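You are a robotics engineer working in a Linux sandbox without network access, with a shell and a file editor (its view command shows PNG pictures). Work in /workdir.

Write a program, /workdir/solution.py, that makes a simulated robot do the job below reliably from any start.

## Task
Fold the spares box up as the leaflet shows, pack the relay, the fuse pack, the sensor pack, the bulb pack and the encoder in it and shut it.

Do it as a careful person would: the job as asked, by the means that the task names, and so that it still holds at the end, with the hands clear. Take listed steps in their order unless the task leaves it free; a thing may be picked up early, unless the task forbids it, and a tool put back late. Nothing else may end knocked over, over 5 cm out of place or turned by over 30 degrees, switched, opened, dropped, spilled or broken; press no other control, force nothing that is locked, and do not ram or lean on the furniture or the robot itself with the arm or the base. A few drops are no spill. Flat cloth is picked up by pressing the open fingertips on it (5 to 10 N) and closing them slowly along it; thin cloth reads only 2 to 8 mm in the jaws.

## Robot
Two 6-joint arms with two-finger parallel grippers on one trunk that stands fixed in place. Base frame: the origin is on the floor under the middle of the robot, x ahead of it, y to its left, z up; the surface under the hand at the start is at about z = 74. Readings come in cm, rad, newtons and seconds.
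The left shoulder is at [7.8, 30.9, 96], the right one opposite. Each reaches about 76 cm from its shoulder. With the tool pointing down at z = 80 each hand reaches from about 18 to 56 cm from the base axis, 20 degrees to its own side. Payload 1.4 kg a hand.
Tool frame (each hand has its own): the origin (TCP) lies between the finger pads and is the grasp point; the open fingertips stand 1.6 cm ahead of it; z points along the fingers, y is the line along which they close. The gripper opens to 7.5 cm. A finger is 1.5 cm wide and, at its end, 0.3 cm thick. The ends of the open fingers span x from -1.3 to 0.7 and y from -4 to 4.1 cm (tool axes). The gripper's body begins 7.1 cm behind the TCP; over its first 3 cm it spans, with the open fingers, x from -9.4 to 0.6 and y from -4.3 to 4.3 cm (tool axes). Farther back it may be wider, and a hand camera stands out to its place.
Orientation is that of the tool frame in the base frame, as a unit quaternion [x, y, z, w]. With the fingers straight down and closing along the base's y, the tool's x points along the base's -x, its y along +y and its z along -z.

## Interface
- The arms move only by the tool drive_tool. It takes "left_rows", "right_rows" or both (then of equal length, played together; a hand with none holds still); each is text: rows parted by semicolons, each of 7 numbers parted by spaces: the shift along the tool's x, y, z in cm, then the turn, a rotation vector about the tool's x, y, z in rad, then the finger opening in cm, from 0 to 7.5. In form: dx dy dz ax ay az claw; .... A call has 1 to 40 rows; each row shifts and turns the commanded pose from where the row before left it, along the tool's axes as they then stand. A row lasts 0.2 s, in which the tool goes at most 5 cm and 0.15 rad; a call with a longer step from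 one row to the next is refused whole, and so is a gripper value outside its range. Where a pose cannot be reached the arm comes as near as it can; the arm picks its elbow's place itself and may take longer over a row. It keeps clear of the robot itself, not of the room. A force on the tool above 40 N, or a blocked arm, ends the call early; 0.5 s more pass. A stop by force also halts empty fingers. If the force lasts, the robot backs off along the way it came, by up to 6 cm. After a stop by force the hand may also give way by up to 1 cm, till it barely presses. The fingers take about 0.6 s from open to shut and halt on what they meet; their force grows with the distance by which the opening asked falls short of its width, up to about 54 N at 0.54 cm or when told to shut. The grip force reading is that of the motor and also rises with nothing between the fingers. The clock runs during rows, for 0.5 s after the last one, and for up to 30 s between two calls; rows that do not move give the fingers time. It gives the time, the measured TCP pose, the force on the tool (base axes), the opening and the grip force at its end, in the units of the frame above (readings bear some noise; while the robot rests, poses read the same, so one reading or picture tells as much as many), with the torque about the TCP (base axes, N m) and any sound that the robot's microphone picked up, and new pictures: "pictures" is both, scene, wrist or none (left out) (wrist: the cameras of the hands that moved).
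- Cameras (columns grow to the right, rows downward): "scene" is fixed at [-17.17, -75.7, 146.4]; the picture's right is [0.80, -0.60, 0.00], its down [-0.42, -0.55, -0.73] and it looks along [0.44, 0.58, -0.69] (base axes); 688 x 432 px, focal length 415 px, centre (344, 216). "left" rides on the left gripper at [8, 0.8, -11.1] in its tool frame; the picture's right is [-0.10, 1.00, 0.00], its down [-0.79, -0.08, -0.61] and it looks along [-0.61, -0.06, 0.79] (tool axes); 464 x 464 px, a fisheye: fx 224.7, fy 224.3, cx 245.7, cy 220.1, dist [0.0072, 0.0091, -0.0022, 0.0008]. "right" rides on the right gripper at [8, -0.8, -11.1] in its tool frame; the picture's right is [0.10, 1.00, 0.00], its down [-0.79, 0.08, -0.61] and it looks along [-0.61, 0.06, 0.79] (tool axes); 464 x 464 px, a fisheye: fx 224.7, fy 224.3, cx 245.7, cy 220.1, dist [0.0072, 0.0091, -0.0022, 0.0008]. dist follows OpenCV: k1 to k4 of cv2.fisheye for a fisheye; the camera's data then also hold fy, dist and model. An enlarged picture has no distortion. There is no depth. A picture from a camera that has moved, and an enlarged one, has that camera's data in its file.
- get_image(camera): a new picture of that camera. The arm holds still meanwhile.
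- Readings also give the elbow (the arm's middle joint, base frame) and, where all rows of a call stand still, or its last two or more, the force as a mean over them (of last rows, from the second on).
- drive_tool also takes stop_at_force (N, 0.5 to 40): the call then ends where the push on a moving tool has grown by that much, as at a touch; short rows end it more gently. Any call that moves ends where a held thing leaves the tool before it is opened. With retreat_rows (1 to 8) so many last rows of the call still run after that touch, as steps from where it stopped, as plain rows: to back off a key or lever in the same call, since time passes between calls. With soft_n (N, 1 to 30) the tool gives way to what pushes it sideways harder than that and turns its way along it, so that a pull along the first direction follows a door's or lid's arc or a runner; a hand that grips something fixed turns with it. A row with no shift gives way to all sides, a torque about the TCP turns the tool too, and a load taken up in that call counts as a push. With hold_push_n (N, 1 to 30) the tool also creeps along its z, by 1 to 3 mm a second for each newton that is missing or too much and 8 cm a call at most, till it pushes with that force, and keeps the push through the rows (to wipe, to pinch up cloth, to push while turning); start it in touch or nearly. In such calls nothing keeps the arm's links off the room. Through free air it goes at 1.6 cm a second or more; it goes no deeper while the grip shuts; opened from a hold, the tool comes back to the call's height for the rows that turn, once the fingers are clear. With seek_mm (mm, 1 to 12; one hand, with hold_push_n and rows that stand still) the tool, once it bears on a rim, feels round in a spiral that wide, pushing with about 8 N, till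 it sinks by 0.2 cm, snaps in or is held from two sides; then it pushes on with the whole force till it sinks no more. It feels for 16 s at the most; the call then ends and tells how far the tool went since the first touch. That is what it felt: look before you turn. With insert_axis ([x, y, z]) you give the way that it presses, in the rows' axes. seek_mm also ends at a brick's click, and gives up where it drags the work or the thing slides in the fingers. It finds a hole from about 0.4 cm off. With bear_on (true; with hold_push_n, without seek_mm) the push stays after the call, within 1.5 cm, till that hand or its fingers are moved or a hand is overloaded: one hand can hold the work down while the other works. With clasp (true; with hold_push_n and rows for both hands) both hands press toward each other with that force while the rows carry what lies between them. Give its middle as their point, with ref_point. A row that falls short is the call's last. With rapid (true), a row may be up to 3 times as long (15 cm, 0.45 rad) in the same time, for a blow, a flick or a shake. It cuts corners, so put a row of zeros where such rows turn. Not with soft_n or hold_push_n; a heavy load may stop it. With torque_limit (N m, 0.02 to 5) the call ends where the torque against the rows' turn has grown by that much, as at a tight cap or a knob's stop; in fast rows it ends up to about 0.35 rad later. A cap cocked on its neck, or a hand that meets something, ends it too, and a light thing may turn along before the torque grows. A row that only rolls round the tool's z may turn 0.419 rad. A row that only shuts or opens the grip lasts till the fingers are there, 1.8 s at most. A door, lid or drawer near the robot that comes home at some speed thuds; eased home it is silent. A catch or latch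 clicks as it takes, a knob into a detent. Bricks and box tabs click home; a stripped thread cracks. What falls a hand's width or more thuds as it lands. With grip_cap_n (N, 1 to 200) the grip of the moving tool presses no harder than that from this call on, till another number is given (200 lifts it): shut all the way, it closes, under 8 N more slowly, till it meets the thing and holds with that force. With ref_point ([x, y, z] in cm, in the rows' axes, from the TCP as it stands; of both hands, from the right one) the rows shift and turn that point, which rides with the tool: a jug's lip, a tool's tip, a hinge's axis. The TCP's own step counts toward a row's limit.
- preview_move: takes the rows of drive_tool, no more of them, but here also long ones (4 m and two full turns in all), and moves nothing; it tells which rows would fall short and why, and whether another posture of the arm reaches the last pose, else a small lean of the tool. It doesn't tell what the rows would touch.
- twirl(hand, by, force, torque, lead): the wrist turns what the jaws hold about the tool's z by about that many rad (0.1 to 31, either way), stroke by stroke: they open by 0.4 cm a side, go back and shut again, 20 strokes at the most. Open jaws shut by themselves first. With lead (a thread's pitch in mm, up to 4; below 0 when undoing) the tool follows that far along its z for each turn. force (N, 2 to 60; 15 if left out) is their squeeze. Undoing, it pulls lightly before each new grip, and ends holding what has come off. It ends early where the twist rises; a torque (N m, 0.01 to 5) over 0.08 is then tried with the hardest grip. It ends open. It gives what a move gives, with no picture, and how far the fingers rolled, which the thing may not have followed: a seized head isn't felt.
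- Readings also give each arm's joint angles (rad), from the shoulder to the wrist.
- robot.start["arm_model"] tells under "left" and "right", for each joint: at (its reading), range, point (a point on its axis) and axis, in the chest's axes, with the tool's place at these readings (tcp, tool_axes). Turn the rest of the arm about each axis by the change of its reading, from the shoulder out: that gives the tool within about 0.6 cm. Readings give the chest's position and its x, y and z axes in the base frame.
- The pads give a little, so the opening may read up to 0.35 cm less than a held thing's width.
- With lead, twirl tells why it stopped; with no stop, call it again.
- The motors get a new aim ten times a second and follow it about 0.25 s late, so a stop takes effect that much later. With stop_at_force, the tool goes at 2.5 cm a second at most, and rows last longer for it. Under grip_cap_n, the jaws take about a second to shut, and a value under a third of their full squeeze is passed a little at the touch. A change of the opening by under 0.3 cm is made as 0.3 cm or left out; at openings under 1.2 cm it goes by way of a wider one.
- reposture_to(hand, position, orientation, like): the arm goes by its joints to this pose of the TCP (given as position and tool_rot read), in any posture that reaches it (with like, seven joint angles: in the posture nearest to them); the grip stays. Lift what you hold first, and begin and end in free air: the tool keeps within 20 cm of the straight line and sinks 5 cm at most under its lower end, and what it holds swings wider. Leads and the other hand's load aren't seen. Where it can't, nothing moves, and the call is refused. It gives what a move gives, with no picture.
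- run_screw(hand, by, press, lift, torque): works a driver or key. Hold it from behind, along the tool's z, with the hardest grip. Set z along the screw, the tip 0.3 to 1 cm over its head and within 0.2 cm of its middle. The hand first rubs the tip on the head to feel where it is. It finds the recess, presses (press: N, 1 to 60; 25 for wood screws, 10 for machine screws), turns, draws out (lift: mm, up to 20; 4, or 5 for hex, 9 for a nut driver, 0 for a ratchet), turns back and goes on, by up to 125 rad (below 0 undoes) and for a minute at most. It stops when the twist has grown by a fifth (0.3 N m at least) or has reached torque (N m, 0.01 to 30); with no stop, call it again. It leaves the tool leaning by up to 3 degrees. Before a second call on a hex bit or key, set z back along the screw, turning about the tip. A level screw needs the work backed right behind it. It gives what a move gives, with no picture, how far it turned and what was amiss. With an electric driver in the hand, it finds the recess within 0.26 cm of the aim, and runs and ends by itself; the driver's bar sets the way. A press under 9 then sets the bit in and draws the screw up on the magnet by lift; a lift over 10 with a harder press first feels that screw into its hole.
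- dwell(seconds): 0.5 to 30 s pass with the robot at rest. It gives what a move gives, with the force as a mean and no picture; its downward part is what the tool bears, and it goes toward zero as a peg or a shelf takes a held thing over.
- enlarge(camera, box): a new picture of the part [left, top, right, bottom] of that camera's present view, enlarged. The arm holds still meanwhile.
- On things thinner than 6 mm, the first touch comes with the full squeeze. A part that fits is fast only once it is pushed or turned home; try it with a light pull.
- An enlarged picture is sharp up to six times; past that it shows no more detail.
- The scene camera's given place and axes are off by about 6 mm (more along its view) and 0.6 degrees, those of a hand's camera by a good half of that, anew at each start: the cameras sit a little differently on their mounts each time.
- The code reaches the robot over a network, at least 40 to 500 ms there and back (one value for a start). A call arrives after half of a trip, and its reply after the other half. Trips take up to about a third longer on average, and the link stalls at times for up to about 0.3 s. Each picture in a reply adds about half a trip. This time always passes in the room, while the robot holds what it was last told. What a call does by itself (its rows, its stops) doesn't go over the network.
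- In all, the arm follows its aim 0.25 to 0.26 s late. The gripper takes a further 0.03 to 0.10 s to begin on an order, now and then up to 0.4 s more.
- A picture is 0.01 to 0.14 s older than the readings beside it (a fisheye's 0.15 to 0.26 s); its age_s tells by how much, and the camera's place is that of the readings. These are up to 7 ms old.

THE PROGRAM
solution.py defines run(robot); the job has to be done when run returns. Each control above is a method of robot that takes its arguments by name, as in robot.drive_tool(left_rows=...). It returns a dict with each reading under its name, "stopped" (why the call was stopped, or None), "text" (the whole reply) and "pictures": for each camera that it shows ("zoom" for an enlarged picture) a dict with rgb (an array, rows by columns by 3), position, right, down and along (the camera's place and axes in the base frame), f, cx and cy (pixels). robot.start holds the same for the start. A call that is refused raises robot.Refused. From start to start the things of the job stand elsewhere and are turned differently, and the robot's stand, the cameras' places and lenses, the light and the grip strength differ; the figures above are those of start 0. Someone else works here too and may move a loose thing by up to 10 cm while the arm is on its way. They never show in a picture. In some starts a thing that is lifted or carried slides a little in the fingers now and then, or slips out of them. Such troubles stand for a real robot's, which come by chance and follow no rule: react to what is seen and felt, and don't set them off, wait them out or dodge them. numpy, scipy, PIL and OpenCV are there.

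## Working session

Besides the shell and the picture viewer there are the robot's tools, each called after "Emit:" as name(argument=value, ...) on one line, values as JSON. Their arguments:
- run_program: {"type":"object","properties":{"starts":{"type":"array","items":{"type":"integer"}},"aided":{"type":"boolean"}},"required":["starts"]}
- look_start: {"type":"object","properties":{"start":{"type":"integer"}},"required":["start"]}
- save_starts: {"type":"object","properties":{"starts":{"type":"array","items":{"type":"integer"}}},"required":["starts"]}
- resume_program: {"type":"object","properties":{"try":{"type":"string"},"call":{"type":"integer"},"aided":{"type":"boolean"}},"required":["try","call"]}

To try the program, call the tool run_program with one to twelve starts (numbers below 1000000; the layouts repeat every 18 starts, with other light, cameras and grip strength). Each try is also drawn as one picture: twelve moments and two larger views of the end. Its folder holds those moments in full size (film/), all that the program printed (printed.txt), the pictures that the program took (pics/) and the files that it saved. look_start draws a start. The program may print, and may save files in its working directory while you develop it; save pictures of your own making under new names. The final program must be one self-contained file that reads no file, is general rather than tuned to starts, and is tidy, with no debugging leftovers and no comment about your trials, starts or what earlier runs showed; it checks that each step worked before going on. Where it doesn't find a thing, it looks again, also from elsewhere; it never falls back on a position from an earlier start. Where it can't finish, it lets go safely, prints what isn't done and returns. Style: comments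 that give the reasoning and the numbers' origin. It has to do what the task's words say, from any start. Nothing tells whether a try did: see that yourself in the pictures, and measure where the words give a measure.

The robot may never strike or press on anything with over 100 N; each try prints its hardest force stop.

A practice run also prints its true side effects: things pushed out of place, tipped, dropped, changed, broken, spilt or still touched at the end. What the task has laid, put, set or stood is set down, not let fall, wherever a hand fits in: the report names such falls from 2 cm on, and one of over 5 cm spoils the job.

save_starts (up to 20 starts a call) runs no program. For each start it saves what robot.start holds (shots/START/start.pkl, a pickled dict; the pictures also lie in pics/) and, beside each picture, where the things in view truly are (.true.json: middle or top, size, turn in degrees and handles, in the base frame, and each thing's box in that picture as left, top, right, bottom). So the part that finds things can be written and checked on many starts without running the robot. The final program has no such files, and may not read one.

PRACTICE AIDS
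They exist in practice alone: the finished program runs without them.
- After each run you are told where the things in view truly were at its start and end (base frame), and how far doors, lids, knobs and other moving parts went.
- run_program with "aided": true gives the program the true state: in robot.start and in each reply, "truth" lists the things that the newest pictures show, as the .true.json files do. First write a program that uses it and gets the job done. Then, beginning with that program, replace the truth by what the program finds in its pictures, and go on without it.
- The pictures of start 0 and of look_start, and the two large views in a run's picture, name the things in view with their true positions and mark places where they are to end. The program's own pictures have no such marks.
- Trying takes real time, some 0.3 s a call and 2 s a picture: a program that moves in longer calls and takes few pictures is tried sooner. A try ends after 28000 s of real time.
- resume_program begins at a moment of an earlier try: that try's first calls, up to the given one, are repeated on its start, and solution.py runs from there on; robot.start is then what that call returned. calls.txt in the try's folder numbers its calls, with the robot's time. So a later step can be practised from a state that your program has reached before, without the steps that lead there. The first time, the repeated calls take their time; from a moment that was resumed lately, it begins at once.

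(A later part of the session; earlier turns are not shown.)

```bash
cd /workdir; cat src/d_see.py src/e_room.py
```

```text
# ---------------------------------------------------------------------------------------------------- pictures
def camera_pose(picture):
    u, _, v = np.linalg.svd(np.column_stack([picture["right"], picture["down"], picture["along"]]))
    return pose(u @ v, picture["position"])


def sample(image, px):
    px = np.asarray(px, np.float32)
    rows = px.reshape(-1, px.shape[-2], 2)
    return cv2.remap(image, rows[..., 0], rows[..., 1], cv2.INTER_LINEAR).reshape(px.shape[:-1] + image.shape[2:])


def warmth(rgb):
    """About +0.10 on card, -0.14 on the blue table and 0 on grey; the 60 keeps grain in the dark from counting."""
    return (rgb[..., 0] - rgb[..., 2]) / (rgb.sum(-1) + 60)


class View:
    """A picture with its camera, and with what its colours say about card and table."""

    def __init__(self, picture, T=None):
        self.T = camera_pose(picture) if T is None else T
        self.focal = np.array([picture["f"], picture.get("fy", picture["f"])])
        self.centre = np.array([picture["cx"], picture["cy"]]) - .5
        self.lens = [*picture["dist"][::-1], 1] if picture.get("model") == "fisheye" else None
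        rgb = cv2.GaussianBlur(np.asarray(picture["rgb"], np.float32), (0, 0), .7)
        table = warmth(rgb) < -.1
        if table.sum() > 1000:                       # the table's blue serves as the white balance
            rgb *= np.float32([78, 104, 133]) / np.median(rgb[table], 0)
        self.rgb, self.warm, self.light = rgb, warmth(rgb), rgb.mean(-1)
        card = np.clip((self.warm - .03) / .03, 0, 1) * (self.warm < .22) * (self.light < 225)
        blue = np.clip((-self.warm - .05) / .04, 0, 1)
        # Dark grey may be a finger or an arm in front of the card, so it says nothing; light grey is floor or leaflet.
        self.evidence = card - np.maximum(blue, .5 * (self.warm < .02) * (self.light > 115))
        # A cut edge shows its flutes as a dark line on the card.
        closed = cv2.morphologyEx(self.light, cv2.MORPH_CLOSE, np.ones((9, 9), np.uint8))
        amid = cv2.blur(card.astype(np.float32), (11, 11)) > .7
        self.line = cv2.GaussianBlur(np.clip(1 - self.light / (closed + 1), 0, .5) * amid, (0, 0), 1.3)

    def hide(self, centres, radii):
        """Blanks out what these balls cover, so that an arm's white links aren't taken for anything else."""
        mask = np.zeros(self.light.shape, np.uint8)
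        for centre, px, radius in zip(apply(inv(self.T), centres), self.pixel(centres), radii):
            if centre[2] > radius:
                cv2.circle(mask, tuple(px.astype(int)), int(self.focal[0] * radius / (norm(centre) if self.lens else centre[2])), 1, -1)
        for layer in (self.light, self.evidence, self.warm, self.line):
            layer[mask > 0] = 0
        return self

    def pixel(self, points, T=None):
        d = apply(inv(self.T if T is None else T), points)
        if self.lens is None:
            return self.centre + self.focal * d[..., :2] / np.maximum(d[..., 2:], 1e-2)
        r = norm(d[..., :2])[..., None] + 1e-9
        angle = np.arctan2(r, d[..., 2:])
        return self.centre + self.focal * d[..., :2] / r * angle * np.polyval(self.lens, angle ** 2)

    def ray(self, px):
        m = (np.asarray(px, float) - self.centre) / self.focal
        depth = np.ones_like(m[..., :1])
        if self.lens is not None:
            angle = r = norm(m)[..., None] + 1e-9
            for _ in range(5):
                angle = r / np.polyval(self.lens, angle ** 2)
            m, depth = m / r * np.sin(angle), np.cos(angle)
        return rotate(self.T, unit(np.concatenate([m, depth], -1)))

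    def edges(self, box):
        """The box's edges as they should show: those against the background, and cut edges against its own card."""
        T = box.panels()[RIM_PANEL]
        p, out, up = apply(T, RIM), rotate(T, RIM_NORMAL), T[:, :3, 2]
        eye = self.T[:3, 3]
        facing = (unit(eye - p) * out).sum(1)
        px = self.pixel(p)
        along = self.pixel(p + .05 * np.cross(up, out)) - px
        n = unit(np.c_[along[:, 1], -along[:, 0]] + 1e-9)
        n *= np.sign(((self.pixel(p + .05 * out) - px) * n).sum(1) + 1e-9)[:, None]
        # Of the card's two faces, the one that reaches farther out in the picture makes the outline.
        face = np.sign(((self.pixel(p + .05 * up) - px) * n).sum(1)) * CARD / 2
        outer = self.pixel(p + face[:, None] * up)
        far = box.hit(eye, unit(p - eye))
        far[RIM_PANEL, np.arange(len(p))] = np.inf
        shown = (far.min(0) > norm(p - eye) - .5) & (sample(self.light, px) > 8)
        clear = np.all([np.isinf(box.hit(eye, self.ray(outer + k * n), .1)).all(0) for k in (3.5, 7)], 0)
        line = shown & ~clear & RIM_CUT & (facing > .25) & (apply(inv(box.base), p)[:, 2] > 1)
        index = np.flatnonzero(shown & clear | line)
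        flat = RIM[index] + (face * ~line)[index, None] * Z
        return index, flat, n[index], line[index], norm(along)[index] * .6 / .05

    def agreement(self, box, lines=False):
        """Card-coloured pixels inside the box's outline less the table-coloured ones, and dark lines at its cut edges."""
        px = self.pixel(apply(box.panels()[RIM_PANEL], RIM))
        mask = np.zeros(self.light.shape, np.uint8)
        for k in range(len(NAMES)):
            cv2.fillPoly(mask, [np.clip(px[RIM_PANEL == k] * 8, -4e4, 4e4).astype(np.int32)], 1, shift=3)
        score = self.evidence[mask > 0].sum()
        if lines:
            index, _, _, line, length = self.edges(box)
            # A cut edge darkens the line picture by about 0.2, bare card by 0.02; it weighs as a band 5 pixels wide.
            score += 25 * ((sample(self.line, px[index]) - .06) * length)[line].sum() if len(index) else 0
        return score

    def match(self, box, reach):
        """For each expected edge point, the pixel of the likeliest real edge within `reach` pixels across it."""
        index, flat, n, line, _ = self.edges(box)
        if len(index) < 10:
            return index[:0], flat[:0], n[:0], n[:0], 0
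        px = self.pixel(apply(box.panels()[RIM_PANEL[index]], flat))
        steps = np.arange(-reach - 3, reach + 3.01, .5)
        path = px[:, None] + steps[:, None] * n[:, None]
        warm, evidence, dark = sample(self.warm, path), sample(self.evidence, path), sample(self.line, path)
        border = (warm[:, 4:-8] - warm[:, 8:-4]) * (evidence[:, :-12] > .3) * (evidence[:, 12:] < -.3)
        strength = np.where(line[:, None], dark[:, 6:-6] - .04, border) * np.exp(-.3 * (steps[6:-6] / reach) ** 2)
        best = strength.argmax(1)
        rows, mid = np.arange(len(best)), np.clip(best, 1, strength.shape[1] - 2)
        before, peak, after = (strength[rows, mid + k] for k in (-1, 0, 1))
        offset = steps[6:-6][best] + .5 * np.clip(.5 * (before - after) / np.minimum(before - 2 * peak + after, -1e-6), -.5, .5)
        found = (peak > .04) & (best == mid)
        # An outline point counts as refuted where the picture shows only card, or only table, on both sides of it.
        inner, outer = evidence[:, len(steps) // 2 - 6], evidence[:, len(steps) // 2 + 6]
        refuted = ~line & ~found & ((inner < -.5) | (outer > .5))
        return index[found], flat[found], n[found], (px + offset[:, None] * n)[found], refuted.sum()


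def search(view, box, slack, ranges):
    """Coarse fit: shift the box by up to about `slack` cm and swing the named creases through their ranges."""
    def swung(box, ranges):
        for name, (low, high) in ranges.items():
            box = max([box] + [box.bent({name: a}) for a in np.arange(low, high + 1, 3)], key=lambda b: view.agreement(b, True))
        return box

    box = swung(box, ranges)
    for step in (slack / 2, slack / 4, slack / 8):
        for _ in range(12 if step > .1 else 0):
            tries = [box] + [box.moved(*(s * step * e * [1, 1, 3])) for e in np.eye(3) for s in (1, -1)]
            best = max(tries, key=view.agreement)
            if best is box:
                break
            box = best
        box = swung(box, ranges)
        ranges = {name: (max(low, box[name] - 12), min(high, box[name] + 12)) for name, (low, high) in ranges.items()}
    return box


def refine(view, box, lift, spread, reaches=(10, 6, 4, 3)):
    """Fine fit to the edges. `lift` (cm) and `spread` (degrees, for each crease) say how far the box may seem to be
    off the table and its creases off their known angles. Returns the box, the edge points that agree with it and
    the number that don't."""
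    known = box.angles
    weight = 1 / np.r_[5, 5, lift, lift * 2, lift * 2, 15, spread[1:]] ** 2
    for reach in reaches:
        index, flat, n, seen, refuted = view.match(box, reach)
        if len(index) < 15:
            return box, None, refuted
        for _ in range(3):
            T = box.panels()
            p = apply(T[RIM_PANEL[index]], flat)
            miss = ((view.pixel(p) - seen) * n).sum(1)
            slope = np.stack([((view.pixel(p + .01 * e) - seen) * n).sum(1) - miss for e in np.eye(3)], 1) / .01
            axes = np.vstack([np.eye(3), rotate(T, AXIS)[1:]])
            pivots = np.vstack([np.tile(T[0, :3, 3], (3, 1)), apply(T, PIVOT)[1:]])
            swings = (np.cross(axes, p[:, None] - pivots) * slope[:, None]).sum(-1) * np.radians(1)
            J = np.c_[slope, swings * np.vstack([np.ones((3, len(p))), CARRIES[1:, RIM_PANEL[index]]]).T]
            # Neighbouring points share their errors, so each counts as good to 2 pixels only.
            w = .25 / (1 + (3 * miss / reach) ** 2) ** 2
            off = np.r_[0, 0, T[0, 2, 3] - TABLE - CARD / 2, np.degrees([-T[0, 1, 2], T[0, 0, 2]]), 0, (box.angles - known)[1:]]
            x = -np.linalg.solve(J.T @ (J * w[:, None]) + np.diag(weight), J.T @ (w * miss) + weight * off)
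            box = Box(pose(spin(np.radians(x[3:6])) @ T[0, :3, :3], T[0, :3, 3] + x[:3]), box.angles + np.r_[0, x[6:]])
    good = abs(miss) < 1.5
    return box, (index[good], flat[good], n[good], seen[good]), refuted + (~good).sum()


# The table is mapped in cells of 0.5 cm, over all that the arms can reach.
CELL, CORNER = 0.5, np.array([-10.0, -90.0])
GRID = np.stack([*np.meshgrid(*(c + CELL * np.arange(n) for c, n in zip(CORNER, (220, 320))), indexing="ij"),
                 np.full((220, 320), TABLE)], -1)


def lookup(field, points):
    cell = np.clip(np.round((points[..., :2] - CORNER) / CELL).astype(int), 0, np.array(field.shape) - 1)
    return field[cell[..., 0], cell[..., 1]]


def find_blank(views):
    """The flat blank: where its shape covers the most card and the least table, tried every cm and 4 degrees."""
    seen = sum(sample(v.evidence, v.pixel(GRID[::2, ::2])) for v in views).astype(np.float32)
    best = -np.inf
    for yaw in range(0, 360, 4):
        shape = np.zeros((73, 73), np.float32)
        for corners in OUTLINE:
            cv2.fillPoly(shape, [((corners @ turn(Z, yaw)[:2, :2].T + 36)[:, ::-1] * 8).astype(np.int32)], 1, shift=3)
        # Card just outside the outline speaks against a place, too.
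        score = cv2.filter2D(seen, -1, 2 * shape - cv2.dilate(shape, np.ones((5, 5))), borderType=cv2.BORDER_CONSTANT)
        cell = np.unravel_index(score.argmax(), score.shape)
        if score[cell] > best:
            best, box = score[cell], Box(pose(turn(Z, yaw), GRID[::2, ::2][cell] + CARD / 2 * Z))
    return box, best


# ---------------------------------------------------------------------------------------------------- the room
def to_platform(points):
    """Distance to the plate that carries the arms (up to x = 15.5, z from 78 to 88.5), less the 1 cm that the robot
    itself keeps from it."""
    return np.hypot(np.maximum(points[..., 0] - 15.5, 0), np.maximum(abs(points[..., 2] - 83.25) - 5.25, 0)) - 1


class Room:
    """What stands on the table. Only a cell that has shown the table's blue, or lay under the blank, counts as free."""

    def __init__(self, views, blank):
        blue, white, seen = (np.zeros(GRID.shape[:2]) for _ in range(3))
        for v in views:
            px = v.pixel(GRID)
            # Far off, a pixel covers more than a cell, and small errors of the camera's angle count for much.
            valid = (sample(v.light, px) > 8) & (norm(GRID - v.T[:3, 3]) < (65 if v.lens else 200))
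            warm = sample(v.warm, px)
            blue += valid * (warm < -.07) * (warm > -.24) * (1 if v.lens else .6)
            white += valid * (abs(warm) < .05) * (sample(v.light, px) > 140)
            seen += valid
        under = np.max([_inside(k, apply(inv(blank.base), GRID)) for k in range(len(NAMES))], 0) > -.7
        bare = ndimage.binary_opening(blue > np.minimum(1.5, .5 * seen), np.ones((3, 3)))
        patch, _ = ndimage.label(bare | under)
        bare &= patch == lookup(patch, blank.base[:3, 3])
        top = np.zeros(bare.shape, np.uint8)
        cv2.fillPoly(top, [cv2.boxPoints(cv2.minAreaRect(np.argwhere(bare)[:, ::-1])).round().astype(np.int32)], 1)
        self.inland = CELL * (ndimage.distance_transform_edt(top) - ndimage.distance_transform_edt(1 - top))
        self.things = ndimage.binary_opening((self.inland > 1.5) & ~bare & ~under, np.ones((2, 2)))
        # The leaflets are the only tall things: white from most sides, and far wider than any label.
        tall = ndimage.binary_opening(self.things & (white > .4 * seen), np.ones((7, 7)))
        tall = ndimage.binary_dilation(tall, iterations=8, mask=self.things)
        self.to_tall = CELL * ndimage.distance_transform_edt(~tall)
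        self.update([])

    def update(self, items):
        """Things that are no items are taken to be 5 cm high (memory modules in their tray, the heat sink)."""
        self.to_things = CELL * ndimage.distance_transform_edt(~self.things)
        self.items = items

    def gap(self, points):
        """Distance from points to the nearest thing on the table, or to the robot's own platform."""
        gaps = [to_platform(points), lookup(self.to_tall, points),
                np.hypot(lookup(self.to_things, points), np.maximum(points[..., 2] - TABLE - 5, 0))]
        gaps += [norm(np.maximum(abs(apply(inv(item.T), points)) - item.size / 2, 0)) for item in self.items]
        return np.min(gaps, 0)
```

```bash
cd /workdir; cat src/f_hands.py src/g_survey.py
```

```text
# ---------------------------------------------------------------------------------------------------- moving
# Where an idle hand waits (joint angles): folded up high on its own side, pointing down and away from the work.
PARKED = {"left": np.array([.5, -.2, 1.7, 1.2, 0, 0]), "right": np.array([-.9, -.2, 1.7, 1.2, 0, 0])}


class Hands:
    """Drives the arms, by aims for their joints, and keeps them off the room, the box and each other."""

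    def __init__(self, robot):
        self.robot, self.now = robot, dict(robot.start)
        self.arm = {h: Arm(robot.start, h) for h in HANDS}
        self.aim = {h: self.joints(h) for h in HANDS}
        self.claw = {h: OPEN for h in HANDS}
        self.bias = {h: np.zeros(6) for h in HANDS}      # how far the joints rest short of their aims
        self.adrift = set(HANDS)                         # hands whose aim is known only roughly, as after a stop
        self.room = self.box = None

    def joints(self, h):
        return self.arm[h].joints(self.now[h + "_joint angles"])

    def pose(self, h):
        return self.arm[h].true_pose(self.joints(h))

    def opening(self, h):
        return self.now[h + "_opening"]

    def state(self, h):
        return self.joints(h), self.claw[h]

    def play(self, h, postures, claws=None, lead=0, step=4.0, still=0, again=False, **options):
        """Goes through the postures, with the aim `lead` beyond each, by at most `step` cm a row. Returns why the
        robot stopped short, if it did."""
        arm, aims = self.arm[h], np.reshape(postures + lead, (-1, 6))
        claws = np.broadcast_to(np.clip(self.claw[h] if claws is None else claws, 0, OPEN), len(aims))
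        path = [np.r_[self.aim[h], self.claw[h]]]
        for goal in np.c_[np.clip(aims, arm.low + .02, arm.high - .02), claws]:
            T = arm.read_pose(np.linspace(path[-1], goal, 11)[:, :6])
            D = inv(T[:-1]) @ T[1:]
            rows = 10 * max(norm(D[:, :3, 3]).max() / step, norm(rotvec(D[:, :3, :3])).max() / min(.14, step * .06))
            path += list(np.linspace(path[-1], goal, int(rows) + 2)[1:])
        path = np.array(path + path[-1:] * still)
        pictures = options.pop("pictures", "none")
        for first in range(0, len(path) - 1, 40):
            part = path[first:first + 41]
            T = arm.read_pose(part[:, :6])
            D = inv(T[:-1]) @ T[1:]
            rows = ";".join(" ".join("%.6f" % v for v in row) for row in np.c_[D[:, :3, 3], rotvec(D[:, :3, :3]), part[1:, 6]])
            self.now.update(self.robot.drive_tool(**{h + "_rows": rows}, **options,
                                                  pictures=pictures if first + 41 >= len(path) else "none"))
            self.aim[h], self.claw[h] = part[-1, :6], part[-1, 6]
            if self.now["stopped"] or "out of reach" in self.now["text"]:
                # After a stop the robot's aim is where the hand stands; short of a pose, it still has its lead.
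                self.aim[h] = self.joints(h) + (0 if self.now["stopped"] else np.broadcast_to(lead, aims.shape)[-1])
                self.adrift.add(h)
                why = self.now["stopped"] or "out of reach"
                if self.now["stopped"] and not again:
                    # The same goes for the other hand, which so loses its push if it is holding the box down.
                    other, aim = OTHER[h], self.aim[OTHER[h]]
                    self.aim[other] = self.joints(other)
                    self.adrift.add(other)
                    if norm(aim - self.aim[other]) > .1:
                        self.play(other, aim, step=1.2, again=True)
                return why
        return None

    def follow(self, h, poses, claws=None, push=None, **options):
        """Goes through true tool poses. `push` is (force, point of the tool) for the hand to bear on something."""
        q = self.arm[h].solve(np.asarray(poses))
        return self.play(h, q, claws, self.bias[h] + (self.arm[h].give(q, *push) if push else 0), **options)

    def glide(self, h, T, claw=None, **options):
        """Goes to T in a straight line."""
        here = self.pose(h)
        t = np.linspace(0, 1, int(norm(T[:3, 3] - here[:3, 3]) / 2.5) + 2)[1:]
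        return self.follow(h, blend(here, T, t), claw, **options)

    def settle(self, h, T, claw=None, within=.25, tries=2, **options):
        """Goes to T in free air, and aims off by what sag and friction leave, till the fingertips are there."""
        stopped = self.glide(h, T, claw, **options)
        for _ in range(tries):
            if stopped or norm(apply(self.pose(h), TIP) - apply(T, TIP)) < within:
                break
            self.bias[h] = np.clip(self.bias[h] + self.arm[h].solve(T) - self.joints(h), -.06, .06)
            stopped = self.follow(h, T)
        return stopped

    def resync(self, h):
        """Rows are steps from the robot's own aim, so in free air that aim is set anew wherever it may differ from ours."""
        if h in self.adrift:
            aim = self.joints(h)
            self.now.update(self.robot.reposture_to(hand=h, position=self.now[h + "_position"], orientation=self.now[h + "_tool_rot"]))
            self.aim[h] = aim
            self.adrift.discard(h)

    def wait(self, seconds):
        for _ in range(int(np.ceil(seconds / 30)) * (seconds > .5)):
            self.now.update(self.robot.dwell(seconds=float(seconds / np.ceil(seconds / 30))))

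    def grip(self, h, claw, force=200):
        self.play(h, self.aim[h], claw, still=1, grip_cap_n=force)
        return self.opening(h)

    def clearance(self, h, q, opening, cloud=None, other=None, tips=True):
        """The least gap (cm) between the arm at each posture and the table, the room, `cloud` and the other arm
        (`other`: its posture and opening). Without `tips`, the fingers' ends may touch the table."""
        c, r = self.arm[h].balls(q, opening)
        counts = np.where(tips | (np.arange(len(r)) >= TIPS), 0, np.inf)
        gap = np.minimum(self.room.gap(c), c[..., 2] - TABLE + counts)
        if cloud is not None and len(cloud):
            gap = np.minimum(gap, cKDTree(cloud).query(c)[0])
        if other is not None:
            c2, r2 = self.arm[OTHER[h]].balls(*other)
            gap = np.minimum(gap, (norm(c[..., None, :] - c2) - r2).min(-1) - 1)
        return (gap - r).min(-1)

    def route(self, h, goal, claw):
        """A way through the joints' space: straight if that is free, else over ever higher ends."""
        arm, start = self.arm[h], self.joints(h)
        lifted = lambda q, by: np.clip(arm.solve(raised(arm.true_pose(q), by)), arm.low + .08, arm.high - .08)
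        gap = lambda q: self.clearance(h, q, max(claw, self.claw[h]), self.box.cloud(), self.state(OTHER[h]))
        ways = [[goal]] + [[lifted(start, a), lifted(goal, b), goal] for a in (4, 9, 15) for b in (4, 9, 15)]
        ways += [[lifted(start, 9), via, lifted(goal, 9), goal] for via in (PARKED[h], np.r_[goal[0], PARKED[h][1:5], goal[5]])]
        best, worst = None, -np.inf
        for way in ways:
            q = np.vstack([np.linspace(a, b, 16) for a, b in zip([start] + way, way)])
            # Near its ends a way can't be freer than they are; from there it should gain room quickly, up to 3 cm.
            tip = apply(arm.read_pose(q), TIP)
            ends = gap(np.array([start, goal]))
            wanted = np.minimum(3, np.minimum(ends[0] + .2 * norm(tip - tip[0]), ends[1] + .2 * norm(tip - tip[-1])))
            short = (gap(q) - wanted).min()
            if short > worst:
                best, worst = way, short
            if worst > -.3:
                break
        return best, worst > -2 and ends[1] > -.3

    def travel(self, h, goal, claw=None, alone=False, **options):
        """Takes the hand through free air to these joint angles."""
        claw = self.claw[h] if claw is None else claw
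        self.resync(h)
        way, free = self.route(h, goal, claw)
        if not free and not alone and norm(self.joints(OTHER[h]) - PARKED[OTHER[h]]) > .3:
            self.park(OTHER[h])
            way, free = self.route(h, goal, claw)
        if not free:
            raise Failed("no free way for the %s hand" % h)
        stopped = self.play(h, np.array(way), claw, self.bias[h], step=4.8, **options)
        if stopped:
            raise Failed("the %s hand was stopped on its way: %s" % (h, stopped))
        if norm(self.joints(h) - self.aim[h]) > .12:
            self.adrift.add(h)
            raise Failed("the %s hand did not get to its place %s" % (h, np.degrees(self.joints(h) - self.aim[h])))

    def park(self, h):
        if norm(self.joints(h) - PARKED[h]) > .15:
            self.travel(h, PARKED[h])

    def picture(self, h):
        """The hand's view. Its picture is up to 0.26 s older than the readings, so the arm must have come to rest."""
        self.play(h, self.aim[h], pictures="wrist")
        return self.view(h)

    def view(self, camera):
        view = View(self.now["pictures"][camera], self.arm[camera].camera(self.joints(camera)) if camera in HANDS else None)
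        for h in set(HANDS) - {camera}:
            centres, radii = self.arm[h].balls(self.joints(h), self.claw[h])
            view.hide(centres[-8:], radii[-8:] + 2.5)
        return view

    def viewpoints(self, h, points, near, far, count=3000):
        """Postures at which the hand's camera has these points well in view, from `near` to `far` cm off."""
        arm, random = self.arm[h], np.random.default_rng(0)
        along = unit(np.c_[random.uniform(-1.3, 1.3, (count, 2)), -np.ones(count)])
        R = frame(along, random.normal(size=(count, 3)))
        eye = points.mean(0) - along * random.uniform(near, far, (count, 1))
        # The fingers hide the picture's lower middle, so the points are put 12 degrees above its centre.
        q = arm.solve(pose(R @ turn(X, -12), eye) @ inv(arm.mount))
        q = q[arm.room(q) > 8]
        q = q[self.clearance(h, q, OPEN, self.box.cloud(), self.state(OTHER[h])) > 5]
        d = unit(apply(inv(arm.camera(q))[:, None], points))
        return q, ((abs(d[..., :2]).max(-1) < sin(50)) & (d[..., 2] > .4) & (d[..., 1] < .35)).mean(1)


# ---------------------------------------------------------------------------------------------------- the survey
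STIFF = np.full(len(NAMES), .01)       # a spread for creases that are known to be flat


def calibrate(arms, blank, shots):
    """Fits both arms' calibrations and the flat blank's place to the edge points of all shots (hand, joints, view,
    points). Returns the blank and how many pixels each shot's points miss it by."""
    def misses(x):
        arms["left"].cal, arms["right"].cal = x[:48].reshape(2, 24) * Arm.SPREAD
        base = blank.moved(*x[48:]).base
        return [((view.pixel(apply(base, flat), arms[h].camera(q)) - seen) * n).sum(1) for h, q, view, (_, flat, n, seen) in shots]

    # As in refine(), a point counts as good to 2 pixels. The blank may shift by some 2 cm against the scene's picture.
    x = least_squares(lambda x: np.r_[np.concatenate(misses(x)) / 2, x[:48], x[48:] / [2, 2, 4]],
                      np.r_[arms["left"].cal / Arm.SPREAD, arms["right"].cal / Arm.SPREAD, 0, 0, 0], max_nfev=6).x
    rest = [np.sqrt(np.mean(m ** 2)) for m in misses(x)]
    for h, q, view, _ in shots:
        view.T = arms[h].camera(q)
    return blank.moved(*x[48:]), rest


def flat_on_table(box):
    return Box(pose(turn(Z, heading(box.base)), [*box.base[:2, 3], TABLE + CARD / 2]), box.angles)


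def survey(hands):
    """Finds the blank, and uses it as a chart on which each arm learns where its hand truly is: the motors' readings
    are off by up to 6 degrees. The same pictures then give the map of the table. Returns those pictures."""
    first = [hands.view(camera) for camera in ("scene", *HANDS)]
    blank, score = find_blank(first)
    if score < 300:
        raise Failed("the blank is not in sight")
    hands.box = flat_on_table(refine(first[0], search(first[0], blank, 3, {}), 1, STIFF)[0])
    hands.room = Room(first[:1], hands.box)
    shots = []
    for h in ("right", "left"):
        hands.park(OTHER[h])
        places, share = hands.viewpoints(h, apply(hands.box.base, RIM[::10] * (1, 1 if h == "right" else .6, 1)) +
                                         (h == "left") * 10 * Y, 24, 45, 8000)
        places = places[share > .8]
        if len(places) < 8:
            raise Failed("the %s hand can't get a view of the blank" % h)
        # Eight postures as unlike each other as can be, visited in the order of the hand's roll.
        chosen = [places[0]]
        for _ in range(7):
            chosen.append(places[norm((places[:, None] - chosen) * [2, 2, 2, 1.5, 1.5, 1]).min(1).argmax()])
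        for q in sorted(chosen, key=lambda q: q[5]):
            hands.travel(h, q)
            view = hands.picture(h)
            _, points, bad = refine(view, search(view, hands.box, 4, {}), 3, STIFF, (20, 12, 8, 5, 3))
            if points and len(points[0]) > 60 + bad:
                shots.append((h, hands.joints(h), view, points))
                hands.box, rest = calibrate(hands.arm, hands.box, shots)
                hands.room = Room(first[:1] + [shot[2] for shot in shots], hands.box)
                continue
            if True:
                print(h, "bad", points and len(points[0]), bad)
    return [shot[2] for shot in shots]
```

```bash
cd /workdir; cat src/h_ways.py
```

```text
# ---------------------------------------------------------------------------------------------------- ways to work
FRONT = ["front", "top", "inner", "right tab", "left tab"]
ROLLED = FRONT + ["right front ear", "left front ear"]


class Way:
    """One way to do a step: the hand, and its key poses and openings in the box's frame. The hand has to keep off the
    box but for the panels in `ignores`, and bears with `force` on the points in `stands`, which need the table under
    them."""
    cost, force, stands, ignores = 0.0, 0.0, np.zeros((1, 3)), []
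    sweeps = []                        # angles that the creases pass, at which the box must not meet the hand that holds it
    shared = None                      # how many of the key poses that hand stays for, if not for all


def combinations(kind, *fixed, **choices):
    return [kind(*fixed, **dict(zip(choices, values))) for values in itertools.product(*choices.values())]


def crease(name, station):
    """A frame on a crease: x out along the flat panel, y along the crease, z up."""
    k = NAMES.index(name)
    out = np.cross(Z, AXIS[k])
    return pose(np.column_stack([out, np.cross(Z, out), Z]), PIVOT[k] + abs(AXIS[k]) * station)


class Astride(Way):
    """A hand astride a crease, closing across it. `sign` says which way round the hand is, and `lean` how far it
    leans along the crease. A positive tilt raises the outer finger."""

    def __init__(self, name, hand, station, sign, lean):
        self.name, self.hand, self.station, self.sign, self.lean = name, hand, station, sign, lean
        self.frame = crease(name, station)
        self.cost = abs(lean) / 30

    def finger(self, opening, side):
        """The tip of the outer (1) or inner (-1) finger, in the tool frame."""
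        return TIP + np.asarray(side * self.sign * opening / 2)[..., None] * Y

    def at(self, tilt, opening, x, z, side=-1):
        """The pose with that finger's tip at (x, z) of the crease's frame."""
        R = turn(Y, -np.asarray(tilt, float)) @ turn(X, self.lean) @ frame(-Z, self.sign * Y)
        place = np.asarray(x)[..., None] * X + (np.asarray(z)[..., None] + .5 * abs(sin(self.lean))) * Z
        return self.frame @ placed(R, place, self.finger(np.asarray(opening, float), side))


class Fold(Astride):
    """One finger pins the card inside the crease, the other works the flap from outside, up to a tilt of `tilt`."""
    force = 28.0
    GAP = .6                           # between the outer pad and the flap's edge, for the hand to come down

    def __init__(self, box, name, hand, station, sign, lean, tilt):
        super().__init__(name, hand, station, sign, lean)
        k = NAMES.index(name)
        x = np.arange(3, 6, .02)
        self.length = x[_inside(k, apply(self.frame, x[:, None] * X)) > 0].max()
        self.angle = box[name]
        self.inset = min(5.6, OPEN - self.GAP - self.length * max(cos(self.angle), 0))
        self.tilt, self.cost = tilt, self.cost + (42 - tilt) / 15
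        self.openings = np.array([OPEN, OPEN, 3, OPEN])
        self.poses = self.at([-2, -2, tilt, tilt], self.openings, -self.inset, [self.length * sin(self.angle) + 2.5, .15, .15, .15])
        self.stands = apply(self.frame, [[-self.inset, 0, 0], [0, 0, 0]])
        self.ignores = [n for n, own in zip(NAMES, CARRIES[k]) if own]


class Hold(Astride):
    """A grip on both faces of a standing side wall: to draw the box over the table, or to hold it down with that wall upright."""

    def __init__(self, name, hand, station, sign, lean, force=0.0, height=2.2):
        super().__init__(name, hand, station, sign, lean)
        self.openings, self.force = np.array([5, 5, 0]), force
        self.poses = self.at(0, 0, np.array([.8, .8, 0]), [6.5, height, height])
        self.ignores, self.stands = [name], apply(self.frame, [[-1, 0, 0]]) * (force > 0)


def slanted(hands, hand, point, lean, side, roll):
    """A rotation, in the box's frame, for a hand over this point of the box: leaning out from the arm's foot and to
    one side, and rolled from the middle of its wrist's range."""
    base = hands.box.base
    out = unit((apply(base, point) - hands.arm[hand].foot) * [1, 1, 0])
    return base[:3, :3].T @ turn(out, side) @ turn(np.cross(out, Z), lean) @ frame(-Z, -out) @ turn(Z, roll)


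SLANTS = dict(lean=[-15, 0, 15, 30, 42], side=[-32, -16, 0, 16, 32], roll=[-90, -45, 0, 45, 90])


class Press(Way):
    """Shut fingers that pin the box to the table while the other hand works, by the lowest corner of their end."""

    def __init__(self, hands, near, force, hand, spot, lean, side, roll):
        self.hand, self.force, self.stands, self.openings = hand, force, np.array([spot]), np.zeros(2)
        self.ignores = ROLLED if spot[2] > 1 else []
        R = slanted(hands, hand, self.stands[0], lean, side, roll)
        self.point = Poke.END - np.clip(8 * R[2], -1, 1) * [.75, .3, 0]
        self.poses = placed(R, self.stands + [[0, 0, 6], [0, 0, 0]], self.point)
        # The nearer to the work, the less the box tends to turn about the fingers.
        self.cost = norm(self.stands[0] - near) / 8 + np.hypot(lean, side) / 40


class Seat(Way):
    """Shut fingers press on the top of the rolled wall, with the 1.5 cm of their ends across it."""
    name, force, ignores = "top", 24.0, ROLLED

    def __init__(self, hand, station, sign, lean):
        self.hand, self.stands, self.openings, self.cost = hand, np.array([[station, -7.7, 4.95]]), np.zeros(2), abs(lean) / 20
        self.frame = crease("front", station)  # dbg
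        self.finger = lambda o, s: TIP  # dbg
        self.poses = placed(turn(Y, lean) @ frame(-Z, sign * Y), self.stands + [[0, 0, 5], [0, 0, 0]], Poke.END)


class Poke(Way):
    """Shut fingers push an ear round while the other hand holds the box. They lean back so that only their tips
    touch it, low down: a push at its top would tip the side wall in and jam the ear on the card under it, or later
    bend the wall out. `facing` is the angle from the push to the tool's x at first; the hand follows a share of the turn."""
    RADIUS, HEIGHT = 4.3, 1.7
    END = TIP - .3 * X                 # the middle of the shut fingers' end, which is 1.5 by 0.6 cm

    def __init__(self, name, hand, facing, share):
        self.name, self.hand, self.ignores = name, hand, [name]
        mirror = np.r_[np.sign(OUTLINE[NAMES.index(name)].mean(0)), 1]
        way = lambda deg: (cos(deg)[:, None] * Y - sin(deg)[:, None] * X) * mirror
        self.angles = e = np.arange(-27, 142, 3.0)
        self.ahead, off = way(e + 90), facing + (share - 1) * e
        # Over their last 3.2 cm the fingers widen by 1.3 cm on their backs and by 1.9 cm on the side of the tool's -x.
        lean = 5 + atan(np.hypot(1.3 * sin(off), 1.9 * np.minimum(cos(off), 0)), 3.2)
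        R = turn(np.cross(self.ahead, Z), lean) @ frame(-Z, way(e + 90 + off))
        clear = CARD / 2 + np.hypot(.75 * cos(off), .3 * sin(off))
        self.path = placed(R, [9.85, 7.82, self.HEIGHT] * mirror + self.RADIUS * way(e) - clear[:, None] * self.ahead, self.END)
        self.claws, self.points = 0 * e, np.tile(self.END, (len(e), 1))
        self.pushes = np.interp(e, [-8, 15, 141], [0, 1, 2.5])[:, None] * self.ahead
        keys = self.path[np.searchsorted(e, [-27, 0, 30, 63, 100, 141])]
        self.poses = np.concatenate([raised(keys[:1], 6), keys, raised(keys[3:4], 6)])
        self.openings, self.cost = np.zeros(len(self.poses)), lean.mean() / 25


def bearing(deg):
    """Unit vectors in a crease's frame, at these angles up from the flat panel."""
    return np.stack([cos(deg), 0 * cos(deg), sin(deg)], -1)


def strip(wall, top, up, bend, out):
    """The point `out` cm along the panel beyond a wall and its top, with the wall at `up` and the rest bent by `bend`."""
    return wall * bearing(up) + top * bearing(up + bend / 2) + np.asarray(out)[..., None] * bearing(up + bend)


class Lift(Astride):
    """A fingertip presses on the far edge of the flat front strip and takes it up by friction, so that the crease keeps
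    enough of a bend for a finger to get under it."""
    REACH, ANGLE = 10.14, 54
    TILT = -8                          # keeps the inner finger 1 cm over the card
    ignores = FRONT

    def __init__(self, hand, station, sign, lean):
        super().__init__("front", hand, station, sign, lean)
        a = np.r_[0, 0, 0, np.linspace(0, self.ANGLE, 10)]
        r = self.REACH + np.r_[1.2, .5, 0, np.zeros(10)]
        self.path = self.at(self.TILT, OPEN, r * cos(a), r * sin(a) - .2, 1)
        self.pushes = rotate(self.frame, np.r_[-1, -2, -2, 0, np.full(9, 2)][:, None] * bearing(a + 90) -
                             np.r_[0, 2, np.full(11, 5.5)][:, None] * bearing(a))
        away = self.at(self.TILT, OPEN, self.REACH + 2, [self.REACH * sin(self.ANGLE) + 1], 1)
        self.poses = np.concatenate([raised(self.path[:1], 7), self.path[[0, 8, -1]], away])
        self.openings, self.stands = np.full(5, OPEN), apply(self.frame, [[self.REACH + 1, 0, 0], [0, 0, 0]])


class Roll(Astride):
    """A fingertip gets behind the lifted front strip, pushes it up till the wall stands, and bends the inner wall over
    and down. The other finger then meets it from outside the front wall."""
    WALL, TOP, INNER, LEVER = 4.79, .68, 4.67, 3.2
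    ignores, sweeps = FRONT, [{"front": 90, "top": half, "inner": half} for half in (15, 30, 45, 60)]

    def __init__(self, box, hand, station, sign, lean, tilt):
        super().__init__("front", hand, station, sign, lean)
        first = np.clip(box["top"] + box["inner"], 0, 150)
        edge = strip(self.WALL, self.TOP, box["front"], first, self.INNER)
        # Under a straight strip the tip begins 2 cm below the edge, which rides on the finger's back till the tip takes over.
        rise = np.arange(3.0, 90, 3)
        below = strip(self.WALL, self.TOP, rise, first, self.LEVER)[:, 2] - edge[2]
        rise = rise[(rise > box["front"] - 6) & (first + rise > 60) | (below > -2) & (first < 30)]
        self.angles = bend = np.r_[first + 0 * rise, np.linspace(first, 180, int((180 - first) / 3) + 1)]
        up = np.r_[rise, np.full(len(bend) - len(rise), 90)]
        tips = strip(self.WALL, self.TOP, up, bend, self.LEVER) + .3 * bearing(up + np.minimum(bend, 120) - 90)
        tilts = np.maximum(np.interp(bend, [0, 60, 90, 160], [tilt, -42, -30, 0]) + up - 90, tilt)
        # The outer fingertip stays 1 cm below the front wall's top, and off the wall unless it is needed to push it up:
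        # the robot stops whenever a grip is made and lost again.
        claws = np.maximum((np.where(up < 90, .15, 1) - (tips * bearing(up - 90)).sum(1)) / np.maximum(sin(up - tilts), .3),
                           ((tips * bearing(up)).sum(1) - 3.8) / np.maximum(-cos(up - tilts), .1))
        self.claws = np.clip(claws, 0, np.where(bend > 90, OPEN, np.clip((tips[:, 2] - 2.5) / sin(-tilt), 0, OPEN)))
        self.path, self.points = self.at(tilts, self.claws, tips[:, 0], tips[:, 2]), self.finger(self.claws, -1)
        self.ahead, self.bent = rotate(self.frame, bearing(up + bend + 90)), len(rise)
        inward, down = (np.interp(bend, [0, 15, 45, 90, 135, 180], f) for f in ([1.5, 3.5, 2.5, 0, -2, -4], [0, 0, 1, 5, 6, 3]))
        self.pushes = rotate(self.frame, -np.c_[inward, 0 * bend, down])
        start = tips[0] + 1.5 * bearing(max(up[0] + first, 90) - 90)
        claw = min(self.claws[0] + 2.5 * (first > 60), OPEN)
        entry = self.at(tilts[0], claw, max(edge[0] + 2, start[0]), np.array([max(edge[2], start[2]) + 3, start[2]]))
        keys = np.r_[0, self.bent // 2, np.linspace(self.bent, len(bend) - 1, 5).astype(int)]
        self.poses, self.openings = np.concatenate([entry, self.path[keys]]), np.r_[claw, claw, self.claws[keys]]
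        self.cost += (50 + tilt) / 20


class Raise(Hold):
    """A grip on the lid's flap or one of its wings, which swings the lid and the back wall up as one piece."""
    ANGLE = 56

    def __init__(self, box, name, hand, station, sign, lean):
        super().__init__(name, hand, station + 22 * (name != "flap"), sign, lean)
        swing = lambda deg: about(PIVOT[NAMES.index("back")], X, deg)
        self.angles = np.arange(self.ANGLE, box["back"], -1.5)[::-1]
        self.path, self.claws, self.points = swing(self.angles) @ self.poses[2], 0 * self.angles, np.tile(TIP, (len(self.angles), 1))
        # A slight pull along the lid keeps its own crease straight.
        self.ahead, self.pushes = rotate(swing(self.angles), Z), rotate(swing(self.angles), [0, 2, 3])
        self.rest = swing(.6 * (self.ANGLE - 14)) @ self.poses[2]
        self.poses = np.concatenate([inv(box.base) @ box.panels()[NAMES.index("lid")] @ self.poses, self.path[[len(self.path) // 2, -1]]])
        self.openings = np.r_[self.openings, 0, 0]


class Shut(Astride):
    """The outer finger gets under the raised lid, pushes it up and bends it over the box. The inner finger comes down
    before the flap, which lands on the front wall at about 75 degrees unless it is folded by 98."""
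    WALL, LID, LEVER, ALONE, LANDS = 4.84, 15.32, 10.5, 51, 77
    ignores, shared, sweeps = NAMES, 7, [{"back": 90, "lid": lid} for lid in (20, 32, 44, ALONE + 3)]

    def __init__(self, box, hand, station, sign, lean, tilt):
        super().__init__("back", hand, station, sign, lean)
        first = np.clip(box["lid"], 0, self.ALONE - 3)
        rise = np.arange(np.clip(box["back"], 0, 84) - 3, 90, 3)
        self.angles = bend = np.r_[first + 0 * rise, np.arange(90, first, -1.5)[::-1]]
        up = np.r_[rise, np.full(len(bend) - len(rise), 90)]
        edge, slope = strip(self.WALL, 0, up, bend, self.LID), up + bend
        # The lid's edge rides on the finger's pad till the lid is the steeper of the two.
        inset = np.interp(slope, [50, 90], [2.2, self.LID - self.LEVER])
        self.tips = edge - inset[:, None] * bearing(np.maximum(slope, 90 + tilt)) + .2 * bearing(slope - 90)
        tilts = np.where(up < 90, tilt, np.interp(bend, [0, 35, 50, 75, 84], [tilt, max(tilt, -34), -20, -5, -10]))
        self.claws = np.full(len(bend), OPEN)
        self.path, self.points = self.at(tilts, OPEN, self.tips[:, 0], self.tips[:, 2], 1), self.finger(self.claws, 1)
        self.ahead, self.bent = rotate(self.frame, bearing(slope + 90)), len(rise)
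        self.pushes = 2 * self.ahead
        entry = raised(self.path[:1], -.5) @ pose(p=[[0, 0, -9], [0, 0, -2]])
        keys = np.r_[0, self.bent // 2, self.bent, np.searchsorted(bend, [33, self.ALONE, 75, 90])]
        self.poses = np.concatenate([entry, self.path[keys], self.tuck(np.array([5.0]))])
        self.openings = np.r_[OPEN, OPEN, self.claws[keys], 5]
        self.cost += (50 + tilt) / 20

    def tuck(self, opening):
        """With the outer finger on the landed lid, a tilt of 12 degrees puts the inner one 1.5 cm over the front wall."""
        x, _, z = self.tips[np.searchsorted(self.angles, self.LANDS)]
        return self.at(12, opening, x, z, 1)
```

```bash
cd /workdir; sed -n 1,230p src/i_plan.py
```

```text
SETTING = 10                           # s; a crease keeps 55 % of a bend at once, and 64 % if it is held this long


class Job:
    def __init__(self, robot):
        self.hands = Hands(robot)

    @property
    def box(self):
        return self.hands.box

    # ------------------------------------------------------------------------------------------------ planning
    def costs(self, ways, bases):
        """[way, place of the box]: low for a plain way with the joints far from their stops and near where they are;
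        infinite if it is out of reach or would bear on air."""
        table = np.full((len(ways), len(bases)), np.inf)
        for row, way in zip(table, ways):
            arm = self.hands.arm[way.hand]
            fit = np.flatnonzero(lookup(self.hands.room.inland, apply(bases[:, None], way.stands)).min(1) > 1)
            fit = fit[arm.room(arm.solve(bases[fit] @ way.poses[1])) > 4]
            q = arm.solve(bases[fit, None] @ way.poses)
            room = arm.room(q).min(1)
            row[fit] = np.where(room > 4, way.cost + 8 / np.maximum(room, 4) + .2 * norm(q[:, 0] - self.hands.joints(way.hand)), np.inf)
        return table

    def postures(self, way, base):
        """The way's postures and openings, and its aims too: the robot keeps those off itself, and a push puts them
        some cm aside."""
        arm = self.hands.arm[way.hand]
        q = arm.solve(base @ way.poses)
        return np.vstack([q, q + arm.give(q, -way.force * Z, TIP)]), np.tile(way.openings, 2)

    def gap(self, way, base):
        """The least room that a way leaves to the room, the box and the joints' stops."""
        arm, (q, openings) = self.hands.arm[way.hand], self.postures(way, base)
        cloud = Box(base, self.box.angles).cloud(way.ignores)
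        centres, radii = arm.balls(q, openings)
        return min((to_platform(centres) - radii).min() - 1, (np.minimum(q - arm.low, arm.high - q).min() - .02) * 20,
                   self.hands.clearance(way.hand, q[:len(q) // 2], way.openings, cloud[cloud[:, 2] > TABLE + .6], tips=False).min())

    def mate(self, way, holders, costs, base):
        """The cheapest holder that keeps 1.5 cm from the working arm, and off the panels that it moves. Holders that
        don't fit at this place at all get an infinite cost."""
        arm, fit = self.hands.arm[OTHER[way.hand]], [k for k in np.argsort(costs) if costs[k] < np.inf and holders[k].hand != way.hand]
        centres, radii = self.hands.arm[way.hand].balls(*(part[:way.shared] for part in self.postures(way, base)))
        centres, radii = centres.reshape(-1, 3), np.tile(radii + 1.5, len(centres))
        gap = lambda c, r, centres, radii: (cdist(c.reshape(-1, 3), centres) - radii).min(1).reshape(c.shape[:-1]) - r
        still = [n for n, moves in zip(NAMES, CARRIES[NAMES.index(way.name)]) if not moves]
        swept = np.vstack([Box(base, self.box.angles).bent(angles).cloud(still) for angles in way.sweeps] + [np.zeros(3)])
        for first in range(0, len(fit), 100):
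            some = np.array(fit[first:first + 100])
            c, r = arm.balls(arm.solve(base @ np.array([holders[k].poses[-1] for k in some])), 0)
            free = gap(c, r, centres, radii).min(1) > 0
            for k in some[free][gap(c[free], r, swept, 0).min(1) > 0][:12]:
                if self.gap(holders[k], base) < .3:
                    costs[k] = np.inf
                    continue
                balls = arm.balls(*self.postures(holders[k], base))
                if gap(*balls, centres, radii).min() > 0 and (not way.shared or gap(*balls, swept, 0).min() > 0):
                    return holders[k]
        return None

    def choose(self, ways, holders, bases, effort=0):
        """The best way, with a way for the other hand to hold the box if `holders` are given, and the box's place."""
        cost, second = self.costs(ways, bases) + effort, self.costs(holders, bases)
        for row, way in zip(cost, ways if holders else []):
            row += second[[w.hand != way.hand for w in holders]].min(0, initial=np.inf)
        budget = 2000
        while budget > 0 and np.isfinite(cost).any():
            w, b = np.unravel_index(cost.argmin(), cost.shape)
            cost[w, b], budget = np.inf, budget - 1
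            cost[w] += .05                 # so that one hopeless way, or place, doesn't use up all the tries
            cost[:, b] += .02
            if self.gap(ways[w], bases[b]) > .3:
                holder = holders and self.mate(ways[w], holders, second[:, b], bases[b])
                if holder or not holders:
                    return ways[w], holder, bases[b]
                budget -= 20
                cost[w] += .15
        return None

    def places(self):
        """Where the box can be drawn to by a standing wall: the places, the effort and the grip for each."""
        room, box = self.hands.room, self.box
        grips = self.grips()
        grips = [g for g, c in zip(grips, self.costs(grips, box.base[None])) if np.isfinite(c) and self.gap(g, box.base) > .3]
        if not grips:
            return None
        steps = np.array(list(itertools.product(range(-16, 17, 2), range(-16, 17, 2), range(-48, 49, 8))), float)
        moved = lambda d: pose(turn(Z, heading(box.base) + d[:, 2]), box.base[:3, 3] + d * [1, 1, 0])
        rim = apply(inv(box.base) @ box.panels()[RIM_PANEL[::3]], RIM[::3])
        # The box keeps 1 cm from everything on its way, and its weight stays well on the table.
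        least = min(1, room.gap(apply(box.base, rim)).min())
        for point in (np.zeros(3), box.cloud().mean(0) @ box.base[:3, :3] + inv(box.base)[:3, 3]):
            steps = steps[lookup(room.inland, apply(moved(steps), point)) > 4]
        for part in (1, .75, .5, .25):
            steps = steps[room.gap(apply(moved(part * steps)[:, None], rim)).min(1) >= least - (part < 1) * .5]
        cost = np.maximum(self.costs(grips, moved(steps)), self.costs(grips, moved(steps / 2))) + self.costs(grips, box.base[None])
        effort = norm(steps * [1, 1, .3]) / 10 + .2 * cost.min(0)
        return moved(steps), effort, [grips[k] for k in cost.argmin(0)]

    def plan(self, ways, holders=lambda: [], worst=3.0):
        """A way for the step, after drawing the box to a better place if it can't be done well where it is."""
        for _ in range(3):
            found = self.choose(ways(), holders(), self.box.base[None])
            cost = self.costs(found[:1], self.box.base[None])[0, 0] if found else np.inf
            places = self.places() if cost > worst else None
            better = places and self.choose(ways(), holders(), *places[:2])
            if not better or self.costs(better[:1], better[2][None])[0, 0] > cost - 1:
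                break
            self.draw(places[2][norm(places[0] - better[2]).sum(1).argmin()], better[2])
        else:
            found = self.choose(ways(), holders(), self.box.base[None])
        return found and found[:2]

    # ------------------------------------------------------------------------------------------------ looking
    def look(self, h, ranges={}, slack=1.0):
        """Corrects the box's place, and the angles of the named creases within their ranges, from the hand's picture."""
        view = self.hands.picture(h)
        spread = np.array([20 if n in ranges else .01 if self.box[n] == 0 else 2 for n in NAMES])
        box, points, bad = refine(view, search(view, self.box, slack, ranges), .1, spread)
        good = points is not None and len(points[0]) > 25 + bad
        if good:
            self.hands.box = box
        return good

    def approach(self, way, claw):
        """Takes the hand to the first pose of its way, and looks from there."""
        hands, h = self.hands, way.hand
        goal = hands.arm[h].solve(self.box.base @ way.poses[0])
        hands.park(OTHER[h])
        far = norm(goal - hands.joints(h)) > .35
        hands.travel(h, goal, claw, grip_cap_n=200)
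        if far:
            self.look(h)

    def bear(self, h, T, point, force, aside=np.zeros(3)):
        """Sets the hand down on the card before it pushes: the aim for a push lies well to one side of the spot."""
        # The force is reckoned from the motors, so friction and a fast ramp can take it to the robot's limit of 40 N.
        for share in (1, .8, .65):
            if not self.hands.follow(h, [T] * 4, push=(np.outer([0, 0, .3, 1], aside) - np.outer([2, 2, .6 * force, force], share * Z), point), step=1.2):
                return force * share
        raise Failed("the %s hand can't bear on the card" % h)

    def grasp(self, way):
        """Comes down astride a wall and shuts on it. Tells whether the card is between the fingers."""
        self.hands.settle(way.hand, self.box.base @ way.poses[1])
        self.hands.follow(way.hand, self.box.base @ blend(way.poses[1], way.poses[2], [.3, .6, 1, 1]), [3.5, 2, 0, 0], still=2)
        return .1 < self.hands.opening(way.hand) < .6

    def draw(self, way, goal):
        """Draws the box to `goal` by one of its walls, held 0.4 cm high so that the hand can't press it on the table."""
        hands, h = self.hands, way.hand
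        print("draw", way.name, h, way.station, way.sign, way.lean, goal[:2, 3], "%.0f" % heading(goal))  # dbg
        self.approach(way, 5)
        base = self.box.base
        if self.grasp(way):
            hands.follow(h, raised(blend(base, goal, np.linspace(0, 1, 7)) @ way.poses[2], .4), step=1.5)
            hands.settle(h, goal @ way.poses[2])
            base = hands.pose(h) @ inv(way.poses[2])
        hands.box = flat_on_table(Box(base, self.box.angles))
        hands.follow(h, self.box.base @ way.poses[[2, 1, 0]], [1.5, 5, 5], step=2.5)
        self.look(h, slack=3)

    def pins(self, near, spots, force=22):
        return combinations(Press, self.hands, near, force, hand=HANDS, spot=spots, **SLANTS)

    def both(self, ways, holders):
        """Plans a step for two hands, brings them to their places, and holds the box down with one of them."""
        hands = self.hands
        found = self.plan(ways, holders)
        if not found:
            raise Failed("no way to get both hands to the " + ways()[0].name)
        way, holder = found
        print(type(way).__name__, way.name, way.hand, "cost %.1f" % way.cost, "holder", holder.stands[0], "%.1f" % holder.cost)  # dbg
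        for w in (holder, way):
            hands.travel(w.hand, hands.arm[w.hand].solve(self.box.base @ w.poses[0]), w.openings[0], grip_cap_n=200)
        if isinstance(holder, Hold):
            self.grasp(holder)
            self.bear(holder.hand, self.box.base @ holder.poses[2], TIP, holder.force)
        else:
            high = holder.stands[0, 2] > 1
            if high:
                self.look(holder.hand)
            hands.settle(holder.hand, self.box.base @ raised(holder.poses[1], 1), within=.15 if high else .4)
            self.bear(holder.hand, self.box.base @ raised(holder.poses[1], -.2), holder.point, holder.force, 2.5 * high * self.box.base[:3, 1])
            print("     holder at", apply(inv(self.box.base) @ hands.pose(holder.hand), holder.point))  # dbg
        self.look(way.hand, slack=1.5)
        return way, holder

    def let_go(self, holder):
        self.hands.follow(holder.hand, self.box.base @ holder.poses[::-1], holder.openings[::-1], step=3)

    def shove(self, way, first, last, stride, most, tries=4, **options):
        """Pushes along the way's path against a crease. The arm yields by about 1 cm for every 2 N, so it goes by
        strides, and after each the push is corrected by what the fingertip is off. Returns how far the tip has got."""
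        hands, h, base = self.hands, way.hand, self.box.base
        tips = apply(base @ way.path, way.points)
        goal, reached, forward, aside = first, first, 0.0, np.zeros(3)
        for _ in range(3 * (last - first) // stride + tries):
            part = np.r_[goal + 3:min(reached + stride, last):3, max(goal, min(reached + stride, last))]
            goal, ahead = part[-1], rotate(base, way.ahead[part])
            push = rotate(base, way.pushes[part]) + forward * ahead + aside
            stopped = hands.follow(h, base @ way.path[part], way.claws[part], (push, way.points[part]), step=1.5, **options)
            if stopped and "held thing" not in stopped:
                return None
            tip = apply(hands.pose(h), way.points[goal])
            reached = max(reached, norm(tips[:goal + 1] - tip).argmin())
            lag, off = (tips[goal] - tip) @ ahead[-1], tips[reached] - tip
            off -= off @ ahead[-1] * ahead[-1]
            forward, aside = np.clip(forward + 1.2 * lag, -5, most), np.clip(aside + off, -4, 4)
            print("    goal %.0f at %.0f lag %.1f off" % (way.angles[goal], way.angles[reached], lag), (tip - tips[goal]) @ base[:3, :3], "fw %.1f op %.1f g%.0f" % (forward, hands.opening(h), hands.now[h + "_gripper_force"]), end="")  # dbg
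            hands.robot.say()  # dbg
            if goal == last and lag < .3:
                break
        return reached

    # ------------------------------------------------------------------------------------------------ folding
    def pin(self, way, tilt, opening, claw=None, force=26, on=-1, **options):
        """Tilts and closes the hand while its inner finger pins the card where it is."""
        tilt, opening = np.broadcast_arrays(np.atleast_1d(tilt), opening)
        # With both tips down the push is shared; it passes to the inner one as the outer one rises.
        point = way.finger(opening, np.interp(tilt, [-2, 3], [-.6, -1]) + on + 1)
        return self.hands.follow(way.hand, self.box.base @ way.at(tilt, opening, -way.inset, -.4), opening if claw is None else claw,
                                 (-force * Z, point), step=1.2, **options)

    def fold_once(self, way, last):
        hands, h, L, d, angle = self.hands, way.hand, way.length, way.inset, way.angle
        self.approach(way, OPEN)
```

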